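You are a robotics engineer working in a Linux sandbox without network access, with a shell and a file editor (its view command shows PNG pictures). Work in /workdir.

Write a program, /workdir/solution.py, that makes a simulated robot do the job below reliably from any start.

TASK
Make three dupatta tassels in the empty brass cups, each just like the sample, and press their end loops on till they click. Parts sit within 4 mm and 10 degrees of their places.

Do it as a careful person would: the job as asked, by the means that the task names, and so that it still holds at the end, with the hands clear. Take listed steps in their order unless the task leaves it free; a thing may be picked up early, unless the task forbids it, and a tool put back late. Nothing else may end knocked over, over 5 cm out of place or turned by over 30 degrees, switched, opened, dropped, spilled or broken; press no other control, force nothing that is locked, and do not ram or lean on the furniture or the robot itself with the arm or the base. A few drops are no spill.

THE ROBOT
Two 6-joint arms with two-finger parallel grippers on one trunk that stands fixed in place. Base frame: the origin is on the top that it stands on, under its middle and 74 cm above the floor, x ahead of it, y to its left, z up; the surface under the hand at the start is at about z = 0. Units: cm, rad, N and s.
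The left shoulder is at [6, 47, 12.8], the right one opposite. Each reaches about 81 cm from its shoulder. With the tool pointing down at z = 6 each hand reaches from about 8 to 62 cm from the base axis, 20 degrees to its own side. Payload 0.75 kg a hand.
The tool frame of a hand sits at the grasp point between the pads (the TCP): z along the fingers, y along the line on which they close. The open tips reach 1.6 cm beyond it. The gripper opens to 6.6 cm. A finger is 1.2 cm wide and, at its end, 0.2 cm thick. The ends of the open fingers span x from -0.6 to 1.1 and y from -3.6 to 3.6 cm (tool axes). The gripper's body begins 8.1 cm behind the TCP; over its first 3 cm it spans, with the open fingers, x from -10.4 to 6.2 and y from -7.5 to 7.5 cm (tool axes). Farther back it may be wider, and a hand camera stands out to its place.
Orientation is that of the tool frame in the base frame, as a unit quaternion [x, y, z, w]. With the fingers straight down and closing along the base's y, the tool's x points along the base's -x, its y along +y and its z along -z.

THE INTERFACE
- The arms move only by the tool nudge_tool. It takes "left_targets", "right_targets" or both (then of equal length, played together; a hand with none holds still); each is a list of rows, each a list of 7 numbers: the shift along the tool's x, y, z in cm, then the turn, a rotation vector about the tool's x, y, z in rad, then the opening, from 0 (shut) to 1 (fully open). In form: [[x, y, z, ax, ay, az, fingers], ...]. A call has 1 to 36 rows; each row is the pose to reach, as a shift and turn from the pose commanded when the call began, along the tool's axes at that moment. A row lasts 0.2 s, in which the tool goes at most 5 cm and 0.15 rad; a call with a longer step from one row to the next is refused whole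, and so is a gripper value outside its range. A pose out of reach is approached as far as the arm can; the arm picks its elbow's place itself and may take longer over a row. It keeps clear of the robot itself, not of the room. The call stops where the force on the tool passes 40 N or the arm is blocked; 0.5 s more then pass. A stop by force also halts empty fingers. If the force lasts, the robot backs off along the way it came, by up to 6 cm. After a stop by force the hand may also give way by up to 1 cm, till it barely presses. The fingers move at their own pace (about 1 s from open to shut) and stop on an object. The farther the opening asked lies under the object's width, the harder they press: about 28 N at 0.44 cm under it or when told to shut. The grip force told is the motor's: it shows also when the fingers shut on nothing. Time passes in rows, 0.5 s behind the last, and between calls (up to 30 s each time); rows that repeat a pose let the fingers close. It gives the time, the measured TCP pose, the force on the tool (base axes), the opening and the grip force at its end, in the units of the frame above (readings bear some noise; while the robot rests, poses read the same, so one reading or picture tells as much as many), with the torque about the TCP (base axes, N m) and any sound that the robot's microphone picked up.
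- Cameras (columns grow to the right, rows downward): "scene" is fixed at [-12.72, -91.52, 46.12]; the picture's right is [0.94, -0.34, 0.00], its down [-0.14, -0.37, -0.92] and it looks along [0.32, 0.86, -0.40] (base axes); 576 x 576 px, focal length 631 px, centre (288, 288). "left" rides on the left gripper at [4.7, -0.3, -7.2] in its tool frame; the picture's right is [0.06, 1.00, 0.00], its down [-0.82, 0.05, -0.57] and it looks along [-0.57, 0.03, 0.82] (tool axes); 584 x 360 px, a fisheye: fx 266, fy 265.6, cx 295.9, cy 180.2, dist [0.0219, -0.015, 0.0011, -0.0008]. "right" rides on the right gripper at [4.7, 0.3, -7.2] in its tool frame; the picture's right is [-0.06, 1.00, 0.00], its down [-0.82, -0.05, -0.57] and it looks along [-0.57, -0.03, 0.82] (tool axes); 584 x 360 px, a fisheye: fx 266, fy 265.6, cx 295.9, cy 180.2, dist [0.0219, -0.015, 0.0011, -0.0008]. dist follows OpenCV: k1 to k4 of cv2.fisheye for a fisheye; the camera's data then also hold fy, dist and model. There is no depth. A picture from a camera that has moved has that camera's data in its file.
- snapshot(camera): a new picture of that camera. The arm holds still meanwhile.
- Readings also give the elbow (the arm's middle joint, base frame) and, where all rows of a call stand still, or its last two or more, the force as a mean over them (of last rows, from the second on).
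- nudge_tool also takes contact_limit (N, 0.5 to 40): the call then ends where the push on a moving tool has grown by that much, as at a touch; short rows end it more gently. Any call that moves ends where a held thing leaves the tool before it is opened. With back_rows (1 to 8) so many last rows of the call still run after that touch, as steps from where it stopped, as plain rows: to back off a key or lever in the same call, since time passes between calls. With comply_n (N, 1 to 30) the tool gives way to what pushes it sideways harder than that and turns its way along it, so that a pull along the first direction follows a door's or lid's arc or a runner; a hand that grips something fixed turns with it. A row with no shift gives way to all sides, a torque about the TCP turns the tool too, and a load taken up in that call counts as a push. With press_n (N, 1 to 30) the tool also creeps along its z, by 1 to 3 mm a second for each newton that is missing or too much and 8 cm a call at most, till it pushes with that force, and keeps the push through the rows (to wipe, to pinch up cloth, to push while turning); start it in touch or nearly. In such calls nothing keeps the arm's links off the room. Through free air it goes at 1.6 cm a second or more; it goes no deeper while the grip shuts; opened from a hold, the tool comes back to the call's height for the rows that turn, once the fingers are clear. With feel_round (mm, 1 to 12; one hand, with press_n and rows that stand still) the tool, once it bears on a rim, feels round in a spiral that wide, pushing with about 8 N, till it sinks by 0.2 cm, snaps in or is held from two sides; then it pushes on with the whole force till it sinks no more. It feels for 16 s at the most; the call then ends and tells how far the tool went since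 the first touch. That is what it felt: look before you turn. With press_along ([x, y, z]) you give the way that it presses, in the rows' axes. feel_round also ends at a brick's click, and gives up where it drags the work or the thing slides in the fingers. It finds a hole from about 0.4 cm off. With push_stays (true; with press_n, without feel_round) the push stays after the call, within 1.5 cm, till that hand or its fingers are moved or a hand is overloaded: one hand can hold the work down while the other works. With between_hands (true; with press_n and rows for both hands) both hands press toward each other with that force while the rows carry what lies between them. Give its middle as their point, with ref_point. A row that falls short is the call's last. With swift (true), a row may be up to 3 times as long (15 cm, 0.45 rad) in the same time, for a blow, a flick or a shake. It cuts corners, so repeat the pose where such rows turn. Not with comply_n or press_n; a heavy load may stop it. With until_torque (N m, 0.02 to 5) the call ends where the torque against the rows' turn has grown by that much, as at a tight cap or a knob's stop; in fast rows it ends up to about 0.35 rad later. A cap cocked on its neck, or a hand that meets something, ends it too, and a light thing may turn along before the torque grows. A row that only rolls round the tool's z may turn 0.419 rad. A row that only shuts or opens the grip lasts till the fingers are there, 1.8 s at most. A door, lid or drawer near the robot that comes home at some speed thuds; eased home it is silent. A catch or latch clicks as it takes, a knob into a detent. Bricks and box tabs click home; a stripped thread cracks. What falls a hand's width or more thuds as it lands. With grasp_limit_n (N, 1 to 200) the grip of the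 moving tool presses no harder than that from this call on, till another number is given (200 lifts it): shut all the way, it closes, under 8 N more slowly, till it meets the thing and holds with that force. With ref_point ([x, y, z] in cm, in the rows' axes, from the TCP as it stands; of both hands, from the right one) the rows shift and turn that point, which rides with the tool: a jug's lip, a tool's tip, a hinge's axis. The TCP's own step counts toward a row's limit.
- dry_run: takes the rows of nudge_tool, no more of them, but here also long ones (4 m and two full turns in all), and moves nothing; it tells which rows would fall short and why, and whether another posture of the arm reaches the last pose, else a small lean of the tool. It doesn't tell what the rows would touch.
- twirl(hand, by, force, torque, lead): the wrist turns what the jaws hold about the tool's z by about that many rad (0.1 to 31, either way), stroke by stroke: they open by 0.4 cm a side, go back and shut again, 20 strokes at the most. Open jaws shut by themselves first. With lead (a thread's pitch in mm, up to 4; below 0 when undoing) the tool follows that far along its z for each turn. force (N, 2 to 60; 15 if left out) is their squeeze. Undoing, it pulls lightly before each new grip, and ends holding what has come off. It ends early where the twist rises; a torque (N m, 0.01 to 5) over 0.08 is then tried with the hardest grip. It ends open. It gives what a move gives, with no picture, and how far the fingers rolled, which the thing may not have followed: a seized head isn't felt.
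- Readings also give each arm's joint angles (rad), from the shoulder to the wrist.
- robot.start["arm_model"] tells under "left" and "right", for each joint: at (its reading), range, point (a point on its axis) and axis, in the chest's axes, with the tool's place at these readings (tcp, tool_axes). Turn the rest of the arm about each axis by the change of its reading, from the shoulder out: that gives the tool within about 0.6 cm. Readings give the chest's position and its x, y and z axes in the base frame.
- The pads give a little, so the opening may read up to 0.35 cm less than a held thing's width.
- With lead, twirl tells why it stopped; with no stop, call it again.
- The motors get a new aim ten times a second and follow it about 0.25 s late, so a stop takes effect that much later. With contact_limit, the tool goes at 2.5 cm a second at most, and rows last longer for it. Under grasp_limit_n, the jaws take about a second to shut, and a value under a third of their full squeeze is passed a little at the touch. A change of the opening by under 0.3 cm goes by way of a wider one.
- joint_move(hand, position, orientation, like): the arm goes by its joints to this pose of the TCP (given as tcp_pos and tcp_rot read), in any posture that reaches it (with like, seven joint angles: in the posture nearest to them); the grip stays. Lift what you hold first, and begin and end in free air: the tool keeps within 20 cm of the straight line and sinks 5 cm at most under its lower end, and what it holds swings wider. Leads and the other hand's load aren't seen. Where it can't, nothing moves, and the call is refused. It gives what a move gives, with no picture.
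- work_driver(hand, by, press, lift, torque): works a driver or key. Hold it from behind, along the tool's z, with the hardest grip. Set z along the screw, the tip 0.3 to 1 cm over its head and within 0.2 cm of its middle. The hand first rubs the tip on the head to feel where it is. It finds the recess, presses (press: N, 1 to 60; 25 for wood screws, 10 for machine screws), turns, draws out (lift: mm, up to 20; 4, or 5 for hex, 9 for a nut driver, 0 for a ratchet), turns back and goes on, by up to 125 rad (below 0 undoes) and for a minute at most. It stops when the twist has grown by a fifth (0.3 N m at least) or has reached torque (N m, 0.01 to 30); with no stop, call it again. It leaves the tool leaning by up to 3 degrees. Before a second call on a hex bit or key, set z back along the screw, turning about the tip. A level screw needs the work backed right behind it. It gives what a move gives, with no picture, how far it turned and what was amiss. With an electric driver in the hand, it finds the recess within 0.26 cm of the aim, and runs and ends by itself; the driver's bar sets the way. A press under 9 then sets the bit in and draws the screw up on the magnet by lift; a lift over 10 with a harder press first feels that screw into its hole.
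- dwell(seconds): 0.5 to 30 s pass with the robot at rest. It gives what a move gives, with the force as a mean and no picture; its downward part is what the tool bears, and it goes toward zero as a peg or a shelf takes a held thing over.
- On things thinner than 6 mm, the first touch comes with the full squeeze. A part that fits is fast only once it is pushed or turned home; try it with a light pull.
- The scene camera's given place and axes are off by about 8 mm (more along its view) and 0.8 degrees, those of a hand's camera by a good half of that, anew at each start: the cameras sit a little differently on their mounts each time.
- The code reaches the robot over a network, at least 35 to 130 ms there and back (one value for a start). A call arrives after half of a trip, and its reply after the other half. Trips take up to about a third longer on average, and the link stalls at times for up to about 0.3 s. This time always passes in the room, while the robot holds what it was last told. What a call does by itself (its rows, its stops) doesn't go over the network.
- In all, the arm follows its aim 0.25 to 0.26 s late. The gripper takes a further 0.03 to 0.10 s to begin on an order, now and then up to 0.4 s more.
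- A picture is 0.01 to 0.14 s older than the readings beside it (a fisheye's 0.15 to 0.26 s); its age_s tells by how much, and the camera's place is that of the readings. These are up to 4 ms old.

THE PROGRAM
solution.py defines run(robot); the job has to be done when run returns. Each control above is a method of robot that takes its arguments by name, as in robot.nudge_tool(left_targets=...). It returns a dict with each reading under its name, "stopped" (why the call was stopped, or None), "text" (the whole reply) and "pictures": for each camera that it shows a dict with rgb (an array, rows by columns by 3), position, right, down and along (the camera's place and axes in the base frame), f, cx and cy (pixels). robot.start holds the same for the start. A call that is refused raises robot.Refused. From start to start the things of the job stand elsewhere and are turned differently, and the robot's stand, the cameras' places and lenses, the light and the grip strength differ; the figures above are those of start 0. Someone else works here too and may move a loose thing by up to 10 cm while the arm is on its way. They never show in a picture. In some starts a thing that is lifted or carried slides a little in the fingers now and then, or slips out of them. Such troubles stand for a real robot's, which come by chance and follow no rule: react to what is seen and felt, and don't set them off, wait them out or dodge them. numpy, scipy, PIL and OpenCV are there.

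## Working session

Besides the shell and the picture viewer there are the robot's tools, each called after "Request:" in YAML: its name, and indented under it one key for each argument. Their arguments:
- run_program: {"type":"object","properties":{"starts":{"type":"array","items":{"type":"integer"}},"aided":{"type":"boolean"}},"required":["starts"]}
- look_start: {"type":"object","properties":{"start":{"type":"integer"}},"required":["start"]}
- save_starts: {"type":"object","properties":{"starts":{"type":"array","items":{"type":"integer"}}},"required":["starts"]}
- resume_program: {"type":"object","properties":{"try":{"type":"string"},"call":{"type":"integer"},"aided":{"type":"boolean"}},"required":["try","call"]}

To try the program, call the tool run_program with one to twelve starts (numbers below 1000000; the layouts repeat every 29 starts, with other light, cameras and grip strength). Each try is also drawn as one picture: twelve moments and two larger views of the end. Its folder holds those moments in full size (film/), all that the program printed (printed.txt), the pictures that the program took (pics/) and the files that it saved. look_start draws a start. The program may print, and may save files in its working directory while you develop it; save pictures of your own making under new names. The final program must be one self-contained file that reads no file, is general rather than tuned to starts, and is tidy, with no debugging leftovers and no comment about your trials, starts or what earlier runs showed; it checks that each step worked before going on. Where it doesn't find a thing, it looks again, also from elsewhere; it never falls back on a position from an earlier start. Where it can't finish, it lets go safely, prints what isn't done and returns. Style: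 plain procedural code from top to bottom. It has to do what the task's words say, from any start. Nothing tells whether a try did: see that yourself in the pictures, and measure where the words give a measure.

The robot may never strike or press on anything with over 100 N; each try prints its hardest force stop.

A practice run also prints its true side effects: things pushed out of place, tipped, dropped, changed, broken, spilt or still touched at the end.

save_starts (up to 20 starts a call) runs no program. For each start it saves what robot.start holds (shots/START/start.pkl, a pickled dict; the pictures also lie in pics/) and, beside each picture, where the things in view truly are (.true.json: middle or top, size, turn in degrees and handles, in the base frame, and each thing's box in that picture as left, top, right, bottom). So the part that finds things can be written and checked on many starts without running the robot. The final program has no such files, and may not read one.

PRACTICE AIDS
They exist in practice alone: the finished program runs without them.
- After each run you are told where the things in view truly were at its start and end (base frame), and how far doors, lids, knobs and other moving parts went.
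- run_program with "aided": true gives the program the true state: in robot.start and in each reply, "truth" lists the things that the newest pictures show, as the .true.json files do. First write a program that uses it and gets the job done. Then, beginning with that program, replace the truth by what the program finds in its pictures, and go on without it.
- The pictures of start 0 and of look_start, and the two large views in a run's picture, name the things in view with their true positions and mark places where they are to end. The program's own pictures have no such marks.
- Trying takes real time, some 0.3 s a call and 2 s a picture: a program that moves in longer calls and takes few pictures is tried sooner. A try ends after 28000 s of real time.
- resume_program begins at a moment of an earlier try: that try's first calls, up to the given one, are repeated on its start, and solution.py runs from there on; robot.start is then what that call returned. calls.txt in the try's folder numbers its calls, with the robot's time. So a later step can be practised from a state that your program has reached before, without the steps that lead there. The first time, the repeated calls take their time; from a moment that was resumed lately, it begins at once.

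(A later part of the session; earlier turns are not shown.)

```bash
cd /workdir; cat src/d_map.py src/e_plan.py src/f_survey.py
```

```text
# ---------------------------------------------------------------- map and calibration

def new_mark(kind, foot, floor):
    """A thing on the map; its floor is the height it stands at.

    Of a part that lies, both tell where it would stand if it were turned upright about its middle."""
    MARKS.append({"kind": kind, "foot": np.array(foot, float), "floor": floor, "axis": UP, "there": True})
    return MARKS[-1]


def foot_of(mark):
    """Where the lower end of a part is, however it lies."""
    return mark["foot"] + middle_of(mark["kind"]) * (UP - mark["axis"])


def adjust(rounds=2):
    """Fit both arms' errors, the readings' noise and the things' places to all sights."""
    views = [view for view in VIEWS if any("mark" in sight for sight in view["sights"])]
    marks = list({id(s["mark"]): s["mark"] for view in views for s in view["sights"] if "mark" in s}.values())
    size = len(ERROR_SPREAD)
    first_mark = 2 * size + 6 * len(views)
    column = {id(mark): first_mark + 3 * k for k, mark in enumerate(marks)}
    for _ in range(rounds):
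        values, rows, columns, misses = [], [], [], []
        for k, view in enumerate(views):
            place_view(view)
            sights = [sight for sight in view["sights"] if "mark" in sight]
            points = np.array([s["mark"]["foot"] + UP * s["lift"] for s in sights])
            weight = np.array([s["weight"] for s in sights])
            miss = np.einsum("nij,nj->ni", weight, np.array([s["middle"] for s in sights]) - local(view, points))
            trust = 1 / np.sqrt(1 + (miss ** 2).sum(1) / 12)
            spins = np.vstack([np.eye(3)[:2], view["joint axes"], view["tool"].T])
            hubs = np.vstack([view["joint points"][[0, 0]], view["joint points"], [view["tcp"]] * 3])
            sweep = np.cross(spins, points[:, None] - hubs)
            plain, own = np.tile(np.eye(3), (len(sights), 1, 1)), np.tile(view["tool"].T, (len(sights), 1, 1))
            rates = np.concatenate([-plain, -sweep[:, :8], -own, -sweep[:, 8:], -sweep[:, 2:8], plain], 1)
            rates = np.einsum("nij,nkj->nik", weight @ view["axes"].T * trust[:, None, None], rates)
            shared = np.r_[HANDS.index(view["hand"]) * size + np.arange(size), 2 * size + 6 * k + np.arange(6)]
            where = np.array([np.r_[shared, column[id(s["mark"])] + np.arange(3)] for s in sights])
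            rows.append(np.repeat(sum(map(len, misses)) + np.arange(miss.size), where.shape[1]))
            columns.append(np.repeat(where, 3, 0).ravel())
            values.append(rates.ravel())
            misses.append((miss * trust[:, None]).ravel())
        firmness = [ERROR_SPREAD ** -2] * 2 + [JOINT_NOISE ** -2] * len(views)
        pull = [-ARM[hand]["errors"] for hand in HANDS] + [-view["noise"] for view in views]
        for mark in marks:
            drop = mark["floor"] - mark["foot"][2]
            firmness.append([1e-2, 1e-2, 1 / (0.02 ** 2 + (drop / 3) ** 2)])
            pull.append(UP * drop)
        firmness, pull, misses = np.concatenate(firmness), np.concatenate(pull), np.concatenate(misses)
        rates = sparse.csr_matrix((np.concatenate(values), (np.concatenate(rows), np.concatenate(columns))),
                                  (len(misses), len(pull)))
        step = splu((rates.T @ rates + sparse.diags(firmness)).tocsc()).solve(rates.T @ misses + firmness * pull)
        for k, hand in enumerate(HANDS):
            ARM[hand]["errors"] = ARM[hand]["errors"] + step[k * size:(k + 1) * size]
        for k, view in enumerate(views):
            view["noise"] = view["noise"] + step[2 * size + 6 * k:][:6]
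        for mark in marks:
            mark["foot"] = mark["foot"] + step[column[id(mark)]:][:3]
    for view in VIEWS:
        place_view(view)


def gather(views, gate):
    """Group sights of one kind that lie within the gate of each other into marks."""
    MARKS.clear()
    left = [(view, sight, ground_at(view, sight, sight["floor"])) for view in views for sight in view["sights"]]
    for _, sight, _ in left:
        sight.pop("mark", None)
    while left:
        places = np.array([place[:2] for _, _, place in left])
        kinds = np.array([sight["kind"] for _, sight, _ in left])
        gaps = length(places[:, None] - places) + 99 * (kinds[:, None] != kinds)
        seed = np.maximum(1 - (gaps / gate) ** 2, 0).sum(1).argmax()
        group = {}
        for k in np.argsort(gaps[seed]):
            if gaps[seed, k] < gate:
                group.setdefault(id(left[k][0]), k)
        if len(group) < 2:
            break
        members = [left[k] for k in group.values()]
        floor = np.median([sight["floor"] for _, sight, _ in members] + [members[0][1]["floor"]] * (1 - len(group) % 2))
        foot = np.r_[np.mean([place[:2] for _, _, place in members], 0), floor]
        if all(length(mark["foot"] - foot) > 1.6 for mark in MARKS):
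            mark = new_mark(str(kinds[seed]), foot, floor)
            for _, sight, _ in members:
                sight["mark"] = mark
        left = [item for k, item in enumerate(left) if k not in group.values()]


def mosaic(views, height):
    """A level plane as the views agree on it: their median colour in each cell."""
    size = TABLE[1] - TABLE[0]
    coarse = np.mgrid[:size[0], :size[1], :1].reshape(3, *size).transpose(1, 2, 0) + np.r_[TABLE[0] + 0.5, height]
    layers = np.empty((*size * CELLS, 3, len(views)), np.uint8)
    for k, view in enumerate(views):
        pixels = pixels_of(view, coarse).astype(np.float32)
        clear = in_sight(view, pixels) & ~behind_fingers(view, pixels, 5) & (length(coarse - view["eye"]) < 58)
        layer = np.clip(128 * sample(colours(view), cv2.resize(pixels, None, fx=CELLS, fy=CELLS)), 0, 254)
        layer[cv2.resize(clear.astype(np.uint8), None, fx=CELLS, fy=CELLS) == 0] = 255
        layers[..., k] = layer
    layers.sort(kind="stable")
    count = (layers[..., :1, :] < 255).sum(-1, keepdims=True, dtype=np.int16)
    middle = np.take_along_axis(layers, (count - 1) // 2, -1)[..., 0]
    return np.where(count[..., 0] > 0, middle / np.float32(128), np.float32(1))


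def cell_place(cell, height):
    return np.r_[TABLE[0] + (np.array(cell) + 0.5) / CELLS, height]


def cell_of(place):
    """A place as a point of a mosaic, the way OpenCV counts."""
    return np.round((place[:2] - TABLE[0]) * CELLS).astype(int)[::-1].tolist()


def ring_mean(image, inner, outer):
    """Mean of a mosaic over a ring round each cell."""
    reach = int(outer * CELLS) + 1
    radius = np.hypot(*np.mgrid[-reach:reach + 1, -reach:reach + 1]) / CELLS
    kernel = ((radius >= inner) & (radius <= outer)).astype(np.float32)
    return cv2.filter2D(image, -1, kernel / kernel.sum())


def row_of_three(score, spacing, height):
    """The three evenly spaced places in a line whose lowest score is highest, and that score."""
    best = (-np.inf, None)
    for heading in np.radians(np.arange(0, 180, 1.5)):
        step = spacing * level(heading)
        row = score
        for side in (-1, 1):
            move = np.c_[np.eye(2), side * CELLS * step[1::-1]]
            row = np.minimum(row, cv2.warpAffine(score, move, score.shape[::-1]))
        if row.max() > best[0]:
            middle = cell_place(np.unravel_index(row.argmax(), row.shape), height)
            best = (row.max(), [middle - step, middle, middle + step])
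    return best


def sight_mark(views, mark):
    """Tie the mark of a cup or a tassel to all views that show it well."""
    for view in views:
        distance = length(mark["foot"] - view["eye"])
        if mark["kind"] == "cup":
            sight = distance < 40 and view["eye"][2] - CUP_RIM > 0.5 * distance and fit_rim(view, mark["foot"])
        else:
            sight = distance < 45 and fit_outline(view, "tassel", mark["foot"], reach=3 + 130 / distance, hidden=2.2)
        if sight and (mark["kind"] == "cup" or sight["match"] > 0.55):
            view["sights"].append({**sight, "mark": mark})


def find_cups(views):
    """Feet of the three empty cups."""
    image = mosaic(views, CUP_RIM)
    gold = 1.5 * image[..., 1] - image[..., 2]
    rim = ring_mean(gold, 1.35, 1.7)
    score, feet = row_of_three(np.minimum(rim - ring_mean(gold, 0, 1.0), rim - ring_mean(gold, 2.1, 2.6)),
                               CUP_SPACING, CUP_FLOOR)
    note("  cups", score)
    if score < 0.05:
        raise Trouble("the three empty cups were not found")
    return feet


def red_columns(views):
    """How much each cell looks like a standing tassel."""
    scores = []
    for height in (4.0, 7.0):
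        red = np.clip(tints(mosaic(views, height))[0], 0, 0.7)
        scores.append(ring_mean(red, 0, 0.7) - 0.7 * ring_mean(red, 2.2, 3.2))
    return np.minimum(*scores)


def find_rack(red):
    """Feet of the three tassels in their rack."""
    score, feet = row_of_three(red, RACK_SPACING, RACK_FLOOR)
    note("  rack", score)
    if score < 0.2:
        raise Trouble("the three tassels were not found")
    return feet


def find_sample(views, red):
    """Foot of the sample: the tassel that has a large bead on it."""
    teal = np.clip(-tints(mosaic(views, SEAT["bead"] + middle_of("bead")))[0], 0, 0.7)
    score = np.minimum(red, ring_mean(teal, 0, 0.8))
    note("  sample", score.max())
    if score.max() < 0.15:
        raise Trouble("the sample was not found")
    return cell_place(np.unravel_index(score.argmax(), score.shape), CUP_FLOOR)


def disc(radius):
    return cv2.getStructuringElement(cv2.MORPH_ELLIPSE, (2 * round(radius * CELLS) + 1,) * 2)


def patches(mask, radius):
    """Outlines of the patches of a mosaic's mask that hold a disc of that radius."""
    mask = cv2.morphologyEx(mask.astype(np.uint8), cv2.MORPH_OPEN, disc(radius))
    return cv2.findContours(mask, cv2.RETR_EXTERNAL, cv2.CHAIN_APPROX_SIMPLE)[0]


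def map_clutter(views):
    """For each of a few heights, how far each cell is from clutter that high: tray rim, small things, basket."""
    image = mosaic(views, 1.0)
    red, blue, bright = tints(image)
    rim, small, basket = np.zeros((3, *red.shape), np.uint8)
    cv2.drawContours(small, patches((abs(red + 0.05) > 0.3) | (blue < -0.25) | (bright < -1.0), 0.5), -1, 1, -1)
    for mark in MARKS:
        if mark["there"] and mark["kind"] in LAYERS[1:]:
            cv2.circle(small, cell_of(mark["foot"]), 9, 0, -1)
    bluish = grounds(image)[1].astype(np.uint8)
    for x, y, radius, _ in TRUNK:
        cv2.circle(bluish, cell_of([x, y]), int(CELLS * (radius + 1)), 0, -1)
    for tray in sorted(patches(bluish, 1.5), key=cv2.contourArea)[-1:]:
        WORLD["tray"] = cv2.boxPoints(cv2.minAreaRect(tray))
        cv2.polylines(rim, [np.round(WORLD["tray"]).astype(np.int32)], True, 1, 2)
    red, blue, bright = tints(cv2.GaussianBlur(image, (0, 0), 2))
    wicker = cv2.morphologyEx((red - blue > 0.13).astype(np.uint8), cv2.MORPH_CLOSE, disc(1.0))
    for x, y, radius, _ in WORLD["fixtures"]:
        cv2.circle(wicker, cell_of([x, y]), int(CELLS * (radius + 1)), 0, -1)
    pieces = [piece for piece in patches(wicker, 1.0) if cv2.arcLength(piece, True) > 70 * CELLS]
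    for piece in pieces:
        cv2.fillConvexPoly(basket, cv2.convexHull(piece), 1)
    masks = {TRAY_RIM: rim, 2.8: small,
             8.8: cv2.dilate(basket, disc(1.75)), 11.5: basket, 16.5: cv2.erode(basket, disc(2.5))}
    return {top: cv2.distanceTransform(1 - mask, cv2.DIST_L2, 5) / CELLS for top, mask in masks.items()}


def floor_at(place):
    """The height of what a part would rest on at a place: the cups' block, the tray or the table."""
    if min(length(place[:2] - [x, y]) - radius for x, y, radius, top in WORLD["block"] if top == BLOCK_TOP) < -0.5:
        return BLOCK_TOP
    return TRAY_FLOOR * ("tray" in WORLD and cv2.pointPolygonTest(WORLD["tray"], cell_of(place), False) > 0)


# ---------------------------------------------------------------- keeping clear

def cylinders(kind, foot, axis=UP):
    """A thing as upright cylinders: x, y, radius, top."""
    if kind == "tassel" and axis[2] < 0.9:
        return [[*(foot + along * axis)[:2], 1.3, foot[2] + 4.6] for along in (-2.2, 0, 2.2)]
    if kind == "tassel":
        return [[*foot[:2], 1.25, foot[2] + SHAPE[kind][-1, 1]], [*foot[:2], 0.3, foot[2] + PIN_TIP]]
    return [[*foot[:2], SHAPE[kind][:, 0].max() + 0.1 * (kind == "loop"), foot[2] + TALL[kind]]]


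def obstacles(around=None):
    """All slender things on the map, but for those at one place."""
    things = list(WORLD["fixtures"])
    for mark in MARKS:
        if mark["there"] and (around is None or length(mark["foot"][:2] - around[:2]) > 1.2):
            things += cylinders(mark["kind"], mark["foot"], mark["axis"])
    return np.array(things)


def gaps_to(things, centres):
    """How far points are from the nearest obstacle."""
    cells = np.clip(((centres[..., :2] - TABLE[0]) * CELLS).astype(int), 0, (TABLE[1] - TABLE[0]) * CELLS - 1)
    apart = [length(centres[..., None, :2] - things[:, :2]) - things[:, 2]]
    apart += [distance[cells[..., :1], cells[..., 1:]] for distance in WORLD["clutter"].values()]
    apart, above = np.concatenate(apart, -1), centres[..., 2:] - np.r_[things[:, 3], list(WORLD["clutter"])]
    return np.where(above > 0, np.hypot(np.maximum(apart, 0), above), apart).min(-1)


def clearance(poses, width, things, load=None):
    """For each pose, how near the hand and its load come to an obstacle."""
    finger = FINGER_BALLS + [0, width / 2, 0, 0]
    balls = [finger, finger * [1, -1, 1, 1], HAND_BALLS]
    if load:
        heights = np.arange(0.6, min(TALL[load["kind"]], 7), 1.2)[:, None]
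        balls.append(np.c_[load["foot"] + heights * load["axis"], 0 * heights + 1.4])
    balls = np.vstack(balls)
    centres = np.array([position + balls[:, :3] @ axes.T for position, axes in poses])
    body = slice(2 * len(finger), 2 * len(finger) + len(HAND_BALLS))
    gaps = gaps_to(things, centres)
    gaps[:, body] = np.minimum(gaps[:, body], centres[:, body, 2])
    return (gaps - balls[:, 3]).min(1)


def forearm_clearance(hand, goals, things):
    """For each posture, how near the forearm comes to an obstacle."""
    joints = np.array([chain(hand, q)[3] for q in goals])
    return gaps_to(things, np.linspace(joints[:, 4], joints[:, 2], 10, axis=1)).min(1) - FOREARM_RADIUS


def raised(hand, q, height):
    """Joint angles of the same attitude higher up, drawn in toward the base where the reach ends."""
    position, axes = chain(hand, q)[:2]
    if position[2] < height:
        for back in range(0, 30, 3):
            above = solve(hand, np.r_[position[:2], height] - back * level(bearing(hand, position)[0]), axes, q)
            if above is not None and above[2] > STRETCHED:
                return [above]
    return []


def travel(hand, position, axes):
    """Bring the hand to a pose by the shortest of a few ways that keeps clear of everything."""
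    arm, things = ARM[hand], obstacles()
    goal = solve(hand, position, axes)
    if goal is None:
        raise Trouble(f"the {hand} hand cannot reach {np.round(position, 1)}")
    if abs(arm["aim"] - arm["q"] - lag(hand, arm["q"], arm["way"])).max() > 0.025:
        note("RENEW", hand, arm["aim"] - arm["q"] - lag(hand, arm["q"], arm["way"]))
        renew_order(hand)
    middle = solve(hand, *post(hand, np.degrees(arm["q"][0] + goal[0]) / 2, 32, 28, 0, 15))
    ways = []
    for first in (0, 14, 21, 27):
        for last in (0, 14, 21, 27):
            for between in ([], [middle])[:1 + (first == last)]:
                stops = [arm["q"], *raised(hand, arm["q"], first), *between, *raised(hand, goal, last), goal]
                path = joint_path(hand, stops, 2.0)
                poses = [chain(hand, q)[:2] for q in path]
                gaps = clearance(poses, arm["width"], things, arm["load"])
                gaps = np.minimum(gaps, forearm_clearance(hand, path, things))
                ends = np.minimum(np.arange(len(gaps)), np.arange(len(gaps))[::-1])
                margin = np.minimum(1.0 + 0.5 * ends, 3.0)
                low = np.maximum(min(8, position[2], poses[0][0][2]) - np.array([p[2] for p, _ in poses]), 0)
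                ways.append((20 * (np.maximum(margin - gaps, 0) ** 2 + low ** 2).sum() + len(gaps), stops))
    note("travel", hand, round(min(way[0] for way in ways)))
    drive(hand, joint_path(hand, min(ways, key=lambda way: way[0])[1], 3.5))


def gripped(kind, axis, tilt, x, depth):
    """A load: its foot and axis in the tool frame, if the lowest fingertip is so deep under where it is held."""
    z = max(tip_z + ((tip_x - x) * np.sin(tilt) - depth) / np.cos(tilt) for tip_x, _, tip_z in FINGERTIP[1:3])
    return {"kind": kind, "tilt": tilt, "foot": np.array([x, 0, z]) - HOLD[kind][0] * axis, "axis": axis}


def held(kind, tilt):
    """How a part that stands sits in the fingers."""
    height, tips, _ = HOLD[kind]
    return gripped(kind, attitude(0, tilt).T @ UP, tilt, 0.35 + 0.7 * np.sin(tilt) * (kind == "cap"), height - tips)


def held_lying(mark, heading, tilt):
    """How a part that lies sits in the fingers, whose tips stay clear of the ground."""
    kind = mark["kind"]
    height = resting(kind, mark["axis"]) + (HOLD[kind][0] - middle_of(kind)) * mark["axis"][2]
    return gripped(kind, attitude(heading, tilt).T @ mark["axis"], tilt, 0.4, min(height - 0.22, 0.9))


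def carrying(load, foot, heading):
    """The tool's pose that stands its load upright with the foot at a place."""
    axes = attitude(heading, load["tilt"])
    axes = swing(axes @ load["axis"], UP) @ axes
    return foot - axes @ load["foot"], axes


def stand_off(position, axes):
    """A pose drawn back from a grasp, from which the camera shows the part."""
    return position + 4 * UP - 5 * axes[:, 2], axes


def opening(kind):
    return HOLD[kind][2] + 2 * FINGER_PLAY


def shun(hand):
    """Remember the hand's pose as one in which a step went wrong."""
    SHUNNED.append((hand, *pose(hand)))


def dislike(hand, position, axes):
    """How much a pose is like those in which steps went wrong."""
    return sum(max(1 - length(turn_of(axes @ bad.T)) / 0.6, 0) for other, place, bad in SHUNNED
               if other == hand and length((position - place)[:2]) < 5)


def rate_pose(hand, kind, position, axes, rise, things):
    """How well a hand can work at a pose, rise from it and draw back: (merit, room), or None."""
    ends, goals = [position + rise * UP, stand_off(position, axes)[0]], [None]
    for place in ends + [position]:
        goals.append(solve(hand, place, axes, goals[-1]))
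        if goals[-1] is None or goals[-1][2] < 0.45 or goals[-1][4] < 0.3:
            return None
    poses = [(position + t * (end - position), axes) for end in ends for t in (0, 0.12, 0.25, 0.5, 0.75, 1)]
    room = min(clearance(poses, opening(kind), things).min(), forearm_clearance(hand, goals[1:], things).min())
    stretch = max(STRETCHED - min(q[2] for q in goals[1:]), 0)
    merit = min(room, 1.2) + 0.05 * min(room, 3) + 2 * min(room - 0.3, 0)
    return merit - 3 * stretch - dislike(hand, position, axes), room


def stance(hand, load, foot, rise, things, heading):
    """How well a hand can hold a load upright at a place: (merit, room, heading), or None.

    Seen along the row of cups, one pin would stand before the next."""
    swivel = abs(wrap(heading - bearing(hand, foot)[0]))
    rating = swivel < 2 and rate_pose(hand, load["kind"], *carrying(load, foot, heading), rise, things)
    in_line = foot[2] > CUP_RIM and abs(np.sin(heading - WORLD["row"])) < 0.2
    return (rating[0] - 0.25 * swivel - 0.3 * in_line, rating[1], heading) if rating else None


def runs_along(heading, line):
    """Whether a heading is about that of a line, if there is one.

    Fingers that head along a loop's ring pass on either side of it, so that they can't catch in it."""
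    return line is None or abs(np.cos(heading - line)) > 0.64


def rise_over(kind):
    """How far above its seat a part is held before it is set on."""
    return 4.0 if kind == "tassel" else CUP_FLOOR + PIN_TIP + 2.5 - SEAT[kind]


def nearby(foot, extra=()):
    """The obstacles that an arm with its hand at a place could meet."""
    things = np.vstack([obstacles(foot), *extra])
    return things[(length(things[:, :2] - foot[:2]) < 28) | (things[:, 3] > 12)]


def best_stances(kind, foot, rise, extra=(), line=None):
    """For each hand and tilt that can hold a part at a place, the best stance; it heads along the line, if given."""
    things, found = nearby(foot, extra), {}
    for hand in HANDS:
        for tilt in TILTS if foot[2] > CUP_FLOOR - 0.1 or kind == "tassel" else TABLE_TILTS:
            for swivel in SWIVELS:
                merit, heading = found.get((hand, tilt), (-np.inf,))[0], bearing(hand, foot)[0] + swivel
                if merit < 1.3 - 0.25 * abs(swivel) and runs_along(heading, line):
                    option = stance(hand, held(kind, tilt), foot, rise, things, heading)
                    if option and option[0] > merit:
                        found[hand, tilt] = option
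    return found


def turning_stances(mark, foot, ways):
    """Like best_stances for both ends of a move that turns a loop's ring along the row of cups, as the sample's is."""
    takes, gives, here, there = {}, {}, nearby(mark["foot"]), nearby(foot)
    for hand, tilt in ways:
        load, pairs = held("loop", tilt), []
        for heading in bearing(hand, foot)[0] + SWIVELS[:13]:
            give = runs_along(heading, WORLD["row"]) and stance(hand, load, foot, rise_over("loop"), there, heading)
            for half in (0, np.pi) if give else ():
                take = stance(hand, load, mark["foot"], 3.5, here, heading + mark["ring"] - WORLD["row"] + half)
                pairs += [(take, give)] if take else []
        if pairs:
            takes[hand, tilt], gives[hand, tilt] = max(pairs, key=lambda pair: pair[0][0] + pair[1][0])
    return takes, gives


def best_way(takes, gives):
    """Of the hands and tilts that suit both ends of a move, the best, as (merit, room, hand, tilt)."""
    ways = [(takes[way][0] + gives[way][0] - 1.2 * abs(way[1] - BEST_TILT), min(takes[way][1], gives[way][1]), *way)
            for way in takes if way in gives]
    return max(ways, default=(-9, -9, None, None))


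# ---------------------------------------------------------------- survey

def look_around(hand, shift):
    """Pictures from all lookouts, which are shifted by so many degrees and raised a little with it."""
    views = []
    for azimuth, radius, height, swivel, tilt in LOOKOUTS[hand]:
        goal = solve(hand, *post(hand, azimuth + shift, radius, height + abs(shift) / 2, swivel, tilt))
        if goal is not None:
            drive(hand, joint_path(hand, [ARM[hand]["q"], goal], 4.0))
            views.append(snap(hand))
    drive(hand, joint_path(hand, [ARM[hand]["q"], solve(hand, *post(hand, *HOME))], 4.0))
    return views


def calibrate():
    """Find the small parts in all pictures, and with them the errors of cameras and arms."""
    for hand in HANDS:
        views = [view for view in VIEWS if view["hand"] == hand]
        calibrate_mount(hand, views)
        ARM[hand]["table colour"] = table_colour(views)
    for gates in ((4, 3, 2, 1.2), (1.2, 0.8)):
        for view in VIEWS:
            place_view(view)
            view["sights"] = spot_parts(view)
        for gate in gates:
            gather(VIEWS, gate)
            adjust(3)


def map_table():
    """Put cups, tassels, sample and whatever else stands in the way on the map."""
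    cups, red = find_cups(VIEWS), red_columns(VIEWS)
    rack, sample_foot = find_rack(red), find_sample(VIEWS, red)
    for foot in cups:
        STACKS.append({"cup": new_mark("cup", foot, CUP_FLOOR), "parts": []})
        sight_mark(VIEWS, STACKS[-1]["cup"])
    for foot in rack:
        sight_mark(VIEWS, new_mark("tassel", foot, RACK_FLOOR))
    adjust(3)
    cups = [stack["cup"]["foot"] for stack in STACKS]
    along = unit(cups[2] - cups[0])
    WORLD["row"] = np.arctan2(along[1], along[0])
    block = [[*(cups[1] + t * along)[:2], 3.3, BLOCK_TOP] for t in np.linspace(-8.5, 8.5, 9)]
    block += [[*(cups[1] + t * along)[:2], 1.5, 1.2] for t in (-12, 12)]
    for mark in MARKS:
        if mark["kind"] in LAYERS[1:] and min(length(mark["foot"][:2] - c[:2]) - c[2] for c in block) < 0:
            mark["there"] = False
    for kind in LAYERS[1:]:
        for mark in [mark for mark in MARKS if mark["kind"] == kind and mark["there"]][3:]:
            mark["there"] = False
    WORLD["block"] = block
    WORLD["fixtures"] = block + TRUNK + [[*place[:2], 2.9, 2.8] for place in np.linspace(rack[0], rack[2], 5)]
    WORLD["fixtures"] += [[sample_foot[0] + x, sample_foot[1] + y, radius, top] for x, y, radius, top in SAMPLE]
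    WORLD["clutter"], WORLD["lost at"] = map_clutter(VIEWS), cups[1]


def survey():
    """Look the table over with both hands, calibrate them and map everything; if need be, again from elsewhere."""
    for hand in HANDS:
        slide(hand, *post(hand, *HOME), pace=3.0)
        renew_order(hand)
    for shift in (0, 4, -4):
        try:
            for hand in HANDS:
                VIEWS.extend(look_around(hand, shift))
            calibrate()
            return map_table()
        except Trouble as trouble:
            print("Looking again:", trouble)
    raise Trouble("the things of the job were not found")
```

```bash
cd /workdir; cat tmp/ed.py tmp/off.py tmp/p3.py tmp/r3.py tmp/r4.py tmp/r5.py tmp/g.sh dev/m2.py dev/strip.py
```

```text
def sub(f,a,b,n=1):
    f='/workdir/'+f;s=open(f).read();assert s.count(a)>=1,(f,a);open(f,'w').write(s.replace(a,b) if n==0 else s.replace(a,b,n))
def between(f,a,b,new):
    f='/workdir/'+f;s=open(f).read();i=s.index(a);j=s.index(b,i) if b else len(s);open(f,'w').write(s[:i]+new+s[j:])
H,B,V,M,P,F,G,J,Z=['src/'+x+'.py' for x in 'a_head b_arm c_vision d_map e_plan f_survey g_hands h_job z_run'.split()]
from cv import load,pics,save,grid,pickle,sys
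import time,glob
exec(''.join(open(f).read() for f in sorted(glob.glob('/workdir/src/[a-y]_*.py'))))
def truths(L):
    TT={}
    for tag,r in L:
        for t in r.get('truth',[]): TT[t['name'],tuple(t['centre'])]=t
    return list(TT.values())
NAME={'bead':'large bead','pearl':'pearl bead','cap':'bell cap','loop':'end loop','spare':'spare bead','tassel':'silk tassel'}
def replay(run):
    L=load(run);ARM.clear();VIEWS.clear();MARKS.clear();WORLD.clear()
    for h in HANDS: load_arm(h,L[0][1])
    class Rb:
        def snapshot(s,camera): return {'pictures':{camera:s.c}}
    WORLD['robot']=rb=Rb()
    for c in pics(L):
        if c['name']=='scene' or c['tag'] in('fing','start'): continue
        take_reading(c['name'],c['read']);rb.c=c;snap(c['name'])
    return L
def show(view,scale=1):
    im=cv2.resize(view['rgb'],None,fx=scale,fy=scale,interpolation=cv2.INTER_CUBIC)
    for s in view['sights']:
        for p in s['pixels']: cv2.circle(im,tuple(np.round((p+.5)*scale-.5).astype(int)),0,(255,0,255) if 'mark' in s else (255,0,0),-1)
        cv2.putText(im,s['kind'][:2],tuple((s['pixels'].max(0)*scale).astype(int)),0,.4,(0,0,255))
    return im
import os
def calibrated(s,fresh=False):
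    f=f'/workdir/tmp/cal{s}.pkl'
    if fresh or not os.path.exists(f):
        L=replay(f'006_start{s}');T=truths(L)
        for h in HANDS:
            V=[v for v in VIEWS if v['hand']==h]
            calibrate_mount(h,V);ARM[h]['table colour']=table_colour(V)
        for v in VIEWS: place_view(v);v['sights']=spot_parts(v)
        for gate in(4,3,2,1.2): gather(VIEWS,gate);adjust(3)
        for v in VIEWS: v['sights']=spot_parts(v)
        for gate in(1.2,.8): gather(VIEWS,gate);adjust(3)
        pickle.dump((ARM,VIEWS,MARKS,T),open(f,'wb'))
    A,V,M,T=pickle.load(open(f,'rb'))
    ARM.clear();ARM.update(A);VIEWS[:]=V;MARKS[:]=M;WORLD.clear();fixup()
    for v in V:
        for s in v['sights']: s['lift']=middle_of(s['kind'])
    E=[]
    for m in MARKS:
        X=np.array([[*t['centre'][:2],t['foot_top_z'][0]] for t in T if t['name']==NAME[m['kind']]]);E.append(m['foot']-X[length(X-m['foot']).argmin()])
    return T,np.median(E,0)*[1,1,0]
def fixup():
    for a in ARM.values(): a['links']=length(np.diff(np.vstack([a['point'][[1,2,4]],a['tcp']]),axis=0))
def note(*a): pass
def truth_miss(*a): return ''
truth_load=truth_tip=truth_miss
def state(run):
    S=pickle.load(open(f'/workdir/runs/{run}/state.pkl','rb'))
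    ARM.clear();ARM.update(S['ARM']);VIEWS[:]=S['VIEWS'];MARKS[:]=S['MARKS'];STACKS[:]=S.get('STACKS',[]);WORLD.clear();WORLD.update(S['WORLD'])
    fixup()
    F=[f for f in sorted(glob.glob(f'/workdir/runs/{run}/pics/*.png'),key=lambda f:int(os.path.basename(f).split('_')[0])) if not f.endswith('scene.png') and '/000_' not in f]
    S['files']=F
    return S
def rgb(S,v):
    if 'rgb' not in v: v['rgb']=np.ascontiguousarray(cv2.imread(S['files'][v['n']])[...,::-1])
    return v['rgb']
def side(S,v,foot,w,z0,z1,ppc,axis=UP):
    """picture resampled on the upright plane through foot facing the camera"""
    a=unit(np.cross(foot-v['eye'],axis))
    u,z=np.meshgrid(np.arange(-w*ppc,w*ppc+.1)/ppc,np.arange(z1*ppc,z0*ppc-.1,-1)/ppc)
    p=pixels_of(v,foot+u[...,None]*a+z[...,None]*axis).astype(np.float32)
    return cv2.remap(rgb(S,v),p,None,cv2.INTER_CUBIC)
from off import *
run=sys.argv[1];S=state(run)
ims=[rgb(S,S['ALL'][int(n)]) for n in sys.argv[2:]]
save('/workdir/tmp/a.png',grid(ims,2 if len(ims)<7 else 3))
from off import *
import off
def held_views(batch,kind):
    for d in sorted(glob.glob(f'/workdir/runs/{batch}_*')):
        run=os.path.basename(d)
        try: S=state(run)
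        except Exception: continue
        for v in S['ALL'][23:]:
            r=S['CALLS'][v['call']-1][2]
            T=[t for t in r.get('truth',[]) if t['name']==NAME[kind]]
            if not T or abs(v['width']-HOLD[kind][2])>.35: continue
            t=min(T,key=lambda t:length(np.array(t['centre'])-v['tcp']))
            if length(np.array(t['centre'])-v['tcp'])>(3 if kind=='tassel' else 2.6): continue
            q=v['tool'];tilt=np.arctan2(q[2,0],-q[2,2]);L=max((held(kind,tilt),held(kind,-tilt)),key=lambda L:(q@L['axis'])[2])
            rgb(S,v)
            yield run,v,t,v['tcp']+q@L['foot'],q@L['axis']
if __name__=='__main__':
    import inspect as ins
    src=open('/workdir/src/c_vision.py').read()
    a=src.index('def find_hole');b=src.index('def find_ring')
    old=src[a:b]
    variants={'old':old}
    for k in (2,3,5):
        variants[k]=old.replace('colours(view)[..., 1], (0, 0)',f'np.clip(tinted(view,"bead")*{k},0,colours(view)[..., 1]), (0, 0)')
    R={k:[] for k in variants}
    for run,v,t,foot,axis in held_views('020','bead'):
        for k,s in variants.items():
            exec(s,off.__dict__)
            sight=fit_pose(v,'bead',foot,axis)
            R[k].append((np.degrees(np.arccos(min((v['axes']@sight['axis'])[2],1))),t['tilt'],np.degrees(np.arccos(axis[2]))))
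    for k,r in R.items():
        r=np.array(r);e=abs(r[:,0]-r[:,1]);print(k,len(r),np.round(np.percentile(e,[50,90,97]),1),np.round(np.sort(e)[-8:],1))
from r3 import *
for kind in sys.argv[2:]:
  R=[]
  for run,v,t,foot,axis in held_views(sys.argv[1],kind):
    s=fit_pose(v,kind,foot,axis)
    est=np.degrees(np.arccos(min((v['axes']@s['axis'])[2],1))) if s else -1
    R.append(abs(est-t['tilt']))
    if abs(est-t['tilt'])>6 or s['match']<.62: print(run,v['n'],'true',t['tilt'],'guess',round(np.degrees(np.arccos(axis[2]))),'est',round(est),s and round(s['match'],2))
  print(kind,len(R),np.round(np.percentile(R,[50,90,97]),1))
from r3 import *
for kind in ('pearl','bead'):
 R=[]
 for b in ('018','020','021'):
  for run,v,t,foot,axis in held_views(b,kind):
    s=fit_pose(v,kind,foot,axis)
    if not s: continue
    est=np.degrees(np.arccos(min((v['axes']@s['axis'])[2],1)))
    R.append(abs(est-t['tilt']))
    if abs(est-t['tilt'])>6 or t['tilt']>8: print(run,v['n'],'true',t['tilt'],'guess',round(np.degrees(np.arccos(axis[2]))),'est',round(est),round(s['match'],2),'ray',round(float(unit(v['eye']-foot)@axis),3))
 print(kind,len(R),np.round(np.percentile(R,[50,90,97]),1))
#!/bin/bash
# g.sh RUNPREFIX [pattern]
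for d in /workdir/runs/$1*; do echo "== $(basename $d)"; grep -E "${2:-^[A-Z]|Error|  File}" $d/out.txt | grep -vE "${3:-^MOVE|^SOUND.*snap}" | sed -E "s/'name': '[a-z ]+', //; s/'size': \[[^]]*\], //; s/, 'foot_top_z.*\}/}/; s/array\(//g; s/  +/ /g; s/; the commanded pose is now the measured one//" | cut -c1-${W:-190}; done
def main(robot):
    WORLD['robot']=robot
    for h in HANDS: load_arm(h,robot.start)
    survey()
    print([(m['kind'],m.get('count'),m['foot']) for m in MARKS if m['there']])
    try: work()
    finally:
        withdraw();print('DONE',[len(s['parts']) for s in STACKS])
import glob,re
lines=''.join(open(f).read() for f in sorted(glob.glob('/workdir/src/[a-z]_*.py'))).split('\n')
keep=[l for l in lines if not re.match(r'\s*(note\(|truth_grasp\(|checkpoint\(\)|if .*: note\()',l)]
open('/workdir/solution.py','w').write('\n'.join(keep).rstrip('\n')+'\n')
```

```bash
cd /workdir; grep -nE "MOVE pearl|load |MISSED|TURNED|entered|seated|located|LOAD NOT|gripped|tip " runs/023_start111/out.txt | awk -F: '$1>0' | sed -n '/MOVE pearl/,$p' | head -90 | cut -c1-230
```

```text
438:MOVE pearl [ 45.89 -11.27  -0.  ] to [27.68 -5.17  1.8 ] right 18 rooms 5.4 3.8 headings [41.85 62.61] 575.1 call 415 pic 110
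441:  located [-0.01 -0.03  0.  ] | T-e [-0.19  0.3  -0.  ] tilt 0
443:  located [ 0.03  0.01 -0.  ] | T-e [-0.21  0.29 -0.  ] tilt 0
447:  located [-0.03  0.   -0.  ] | T-e [-0.18  0.29  0.  ] tilt 0
448:  gripped 1.76 off [-0.06  0.08 -0.13] moved [ 0.   -0.06 -0.07]
450:  load [-0.11 -0.02 -0.01] turned 4 match 0.81 width 1.76 | T-e [-0.25  0.28  0.05] tilt 0
452:  load [0. 0. 0.] turned 1 match 0.98 width 1.76 | T-e [-0.19  0.21  0.  ] tilt 0
454:  located [-0.02 -0.05  0.  ] | T-e [-0.16  0.21  0.05] tilt 0
455:  tip [ 0.  -0.  12.9] guess [-0.02 -0.05  8.2 ] 1.0 | T-tip [-0.18  0.17] tilt 0
468:  entered [-0.02 -0.07 -1.02] | T-e [-0.16  0.14  0.01] tilt 0
469:  load [-0.04  0.11  0.25] turned 11 match 0.68 width 1.76 | T-e [-0.11 -0.02  0.24] tilt 0
470:TURNED pearl 11 | T-e [-0.11 -0.02  0.24] tilt 0 call 441 pic 116
472:  located [-0.02 -0.04  0.  ] | T-e [-0.14  0.25  0.05] tilt 0
476:  seated [-0.   -0.05  0.07] | T-e [-0.17  0.21  0.03] tilt 0
478:  located [-0.04 -0.04  0.  ] | T-e [-0.14  0.21 -0.  ] tilt 0
479:MOVE pearl [ 37.67 -18.68   0.01] to [ 27.63 -12.18   1.8 ] right 18 rooms 2.1 4.5 headings [41.81 58.16] 613.1 call 447 pic 117
482:  located [-0.02  0.02 -0.01] | T-e [-0.05  0.26 -0.  ] tilt 0
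484:  located [ 0.   -0.01 -0.  ] | T-e [-0.06  0.26 -0.  ] tilt 0
487:  located [-0.01 -0.03 -0.  ] | T-e [-0.05  0.29  0.  ] tilt 0
488:  gripped 1.8 off [ 0.07 -0.02 -0.04] moved [ 0.02 -0.04 -0.05]
490:  load [-0.07 -0.02 -0.02] turned 3 match 0.96 width 1.8 | T-e [-0.16  0.31  0.02] tilt 0
492:  load [-0.01 -0.01 -0.  ] turned 3 match 0.98 width 1.8 | T-e [-0.16  0.26 -0.06] tilt 0
494:  located [-0.06  0.    0.  ] | T-e [-0.07  0.17  0.05] tilt 0
495:  tip [-0.02 -0.02 12.9 ] guess [-0.06  0.    8.2 ] 1.0 | T-tip [-0.1  0.2] tilt 0
508:  entered [-0.01 -0.03 -0.95] | T-e [-0.19  0.2  -0.05] tilt 0
509:  load [0.03 0.02 0.02] turned 3 match 0.96 width 1.8 | T-e [-0.17  0.21 -0.03] tilt 0
511:  located [ 0.   -0.01  0.  ] | T-e [-0.07  0.18  0.05] tilt 0
514:  seated [-0.07 -0.03  0.09] | T-e [-0.15  0.21  0.01] tilt 0
516:  located [-0.1  -0.01  0.  ] | T-e [-0.13  0.19 -0.  ] tilt 0
517:MOVE pearl [ 34.04 -50.59   0.01] to [27.7   1.84  1.8 ] right 18 rooms 1.4 3.8 headings [67.71 66.04] 648.3 call 477 pic 124
520:  located [ 0.04 -0.04 -0.01] | T-e [ 0.02  0.33 -0.  ] tilt 0
522:  located [-0.03  0.04  0.  ] | T-e [ 0.05  0.29 -0.  ] tilt 0
526:  located [ 0.02  0.03 -0.  ] | T-e [0.03 0.26 0.  ] tilt 0
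527:  gripped 1.77 off [ 0.07 -0.01 -0.1 ] moved [-0.02  0.02 -0.02]
529:  load [-0.    0.01 -0.  ] turned 2 match 0.89 width 1.77 | T-e [0.09 0.29 0.02] tilt 0
531:  load [ 0.09 -0.03  0.34] turned 0 match 1.0 width 1.8 | T-e [-0.26  0.21  0.02] tilt 49
533:  located [-0.05 -0.07  0.  ] | T-e [-0.26  0.23  0.05] tilt 0
534:  tip [ 0.02 -0.04 12.9 ] guess [-0.05 -0.07  8.2 ] 1.0 | T-tip [-0.32  0.2 ] tilt 0
544:  entered [-0.03  0.04  0.05] | T-e [-0.27  0.16  0.05] tilt 49
545:MISSED pearl [-0.03  0.04  0.05] | T-e [-0.27  0.16  0.05] tilt 49 call 500 pic 130
547:  located [-0.12 -0.22  0.  ] | T-e [-0.14  0.44 -0.4 ] tilt 0
548:  load [-0.  0. -0.] turned 0 match 1.0 width 1.8 | T-e [-0.19  0.14  0.01] tilt 49
550:  load [0. 0. 0.] turned 0 match 1.0 width 1.8 | T-e [-0.19  0.23  0.07] tilt 49
552:  located [-0.07 -0.08  0.  ] | T-e [-0.23  0.23  0.05] tilt 0
553:  tip [ 0.   -0.03 12.9 ] guess [-0.07 -0.08  8.2 ] 1.0 | T-tip [-0.31  0.19] tilt 0
563:  entered [0.01 0.02 0.03] | T-e [-0.21  0.18  0.07] tilt 47
564:MISSED pearl [0.01 0.02 0.03] | T-e [-0.21  0.18  0.07] tilt 47 call 516 pic 134
566:  located [-0.09 -0.22  0.  ] | T-e [-0.14  0.46 -0.4 ] tilt 0
567:  load [-0.03 -0.   -0.01] turned 0 match 1.0 width 1.76 | T-e [-0.2   0.13  0.01] tilt 46
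569:  load [-0.  0. -0.] turned 0 match 0.98 width 1.76 | T-e [-0.28  0.17  0.02] tilt 46
571:  located [-0.04 -0.09  0.  ] | T-e [-0.26  0.25  0.05] tilt 0
572:  tip [ 0.02 -0.08 12.9 ] guess [-0.04 -0.09  8.2 ] 1.0 | T-tip [-0.32  0.23] tilt 0
583:  entered [-0.03 -0.1  -0.17] | T-e [-0.29  0.12  0.17] tilt 40
584:MISSED pearl [-0.11 -0.28 -0.17] | T-e [-0.29  0.12  0.17] tilt 40 call 533 pic 138
586:  located [-0.15 -0.22  0.  ] | T-e [-0.12  0.47 -0.4 ] tilt 0
587:  load [-0.05  0.01 -0.04] turned 0 match 1.0 width 1.78 | T-e [-0.27  0.14  0.09] tilt 40
589:  load [ 0. -0.  0.] turned 0 match 0.98 width 1.78 | T-e [-0.3   0.14  0.07] tilt 40
591:  located [-0.08 -0.07  0.  ] | T-e [-0.22  0.23  0.05] tilt 0
592:  tip [-0.03 -0.05 12.9 ] guess [-0.08 -0.07  8.2 ] 1.0 | T-tip [-0.27  0.21] tilt 0
601:  entered [0.08 0.15 0.01] | T-e [-0.22  0.08  0.09] tilt 40
602:MISSED pearl [0.16 0.34 0.01] | T-e [-0.22  0.08  0.09] tilt 40 call 548 pic 142
604:  located [-0.12 -0.22  0.  ] | T-e [-0.1   0.45 -0.4 ] tilt 0
605:  load [-0. -0. -0.] turned 0 match 0.98 width 1.77 | T-e [-0.23  0.08  0.04] tilt 40
607:  load [ 0. -0.  0.] turned 0 match 0.96 width 1.77 | T-e [-0.27  0.17  0.14] tilt 40
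609:  located [-0.08 -0.04  0.  ] | T-e [-0.22  0.19  0.05] tilt 0
610:  tip [-0.02  0.01 12.9 ] guess [-0.08 -0.04  8.2 ] 1.0 | T-tip [-0.29  0.15] tilt 0
620:  entered [-0.03  0.05 -0.14] | T-e [-0.3   0.08  0.04] tilt 40
621:MISSED pearl [-0.19 -0.32 -0.14] | T-e [-0.3   0.08  0.04] tilt 40 call 564 pic 146
623:  located [-0.1  -0.28  0.  ] | T-e [-0.12  0.47 -0.4 ] tilt 0
624:  load [0. 0. 0.] turned 0 match 1.0 width 1.77 | T-e [-0.27  0.07  0.12] tilt 40
626:  load [-0. -0. -0.] turned 0 match 0.96 width 1.77 | T-e [-0.24  0.18  0.03] tilt 40
628:  located [-0.05 -0.09  0.  ] | T-e [-0.25  0.24  0.05] tilt 0
629:  tip [ 0.01 -0.04 12.9 ] guess [-0.05 -0.09  8.2 ] 1.0 | T-tip [-0.31  0.19] tilt 0
637:  entered [0.03 0.05 0.02] | T-e [-0.29  0.08  0.08] tilt 40
638:MISSED pearl [0.19 0.42 0.02] | T-e [-0.29  0.08  0.08] tilt 40 call 578 pic 150
640:  located [-0.1  -0.17  0.  ] | T-e [-0.14  0.41 -0.4 ] tilt 0
641:  load [-0. -0. -0.] turned 0 match 1.0 width 1.77 | T-e [-0.23  0.1   0.07] tilt 40
643:  load [ 0. -0.  0.] turned 0 match 0.98 width 1.77 | T-e [-0.29  0.1   0.04] tilt 40
645:  located [-0.08 -0.05  0.  ] | T-e [-0.22  0.21  0.05] tilt 0
646:  tip [-0.02 -0.02 12.9 ] guess [-0.08 -0.05  8.2 ] 1.0 | T-tip [-0.28  0.18] tilt 0
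663:  entered [-0.07 -0.04 -0.73] | T-e [-0.22  0.14  0.13] tilt 39
664:  load [-0.01 -0.   -0.01] turned 0 match 0.89 width 1.77 | T-e [-0.23  0.13  0.13] tilt 39
666:  located [ 0.02 -0.11  0.  ] | T-e [-0.24  0.22 -0.05] tilt 1
671:  seated [-0.04  0.04  1.29] | T-e [-0.26  0.13  0.51] tilt 38
675:  located [-0.07  0.74  0.  ] | T-e [-0.73 -1.    1.8 ] tilt 36
680:  located [ 0.06 -0.06  0.  ] | T-e [-0.27  0.12 -0.  ] tilt 0
685:  located [-0.09  0.04  0.  ] | T-e [-0.18  0.08 -0.  ] tilt 0
687:  located [ 0.02 -0.01  0.  ] | T-e [-0.2   0.09 -0.  ] tilt 0
691:  located [0.01 0.08 0.  ] | T-e [-0.21  0.01 -0.  ] tilt 0
692:  gripped 1.17 off [-0.18 -0.04  0.11] moved [-0.01  0.03 -0.01]
```

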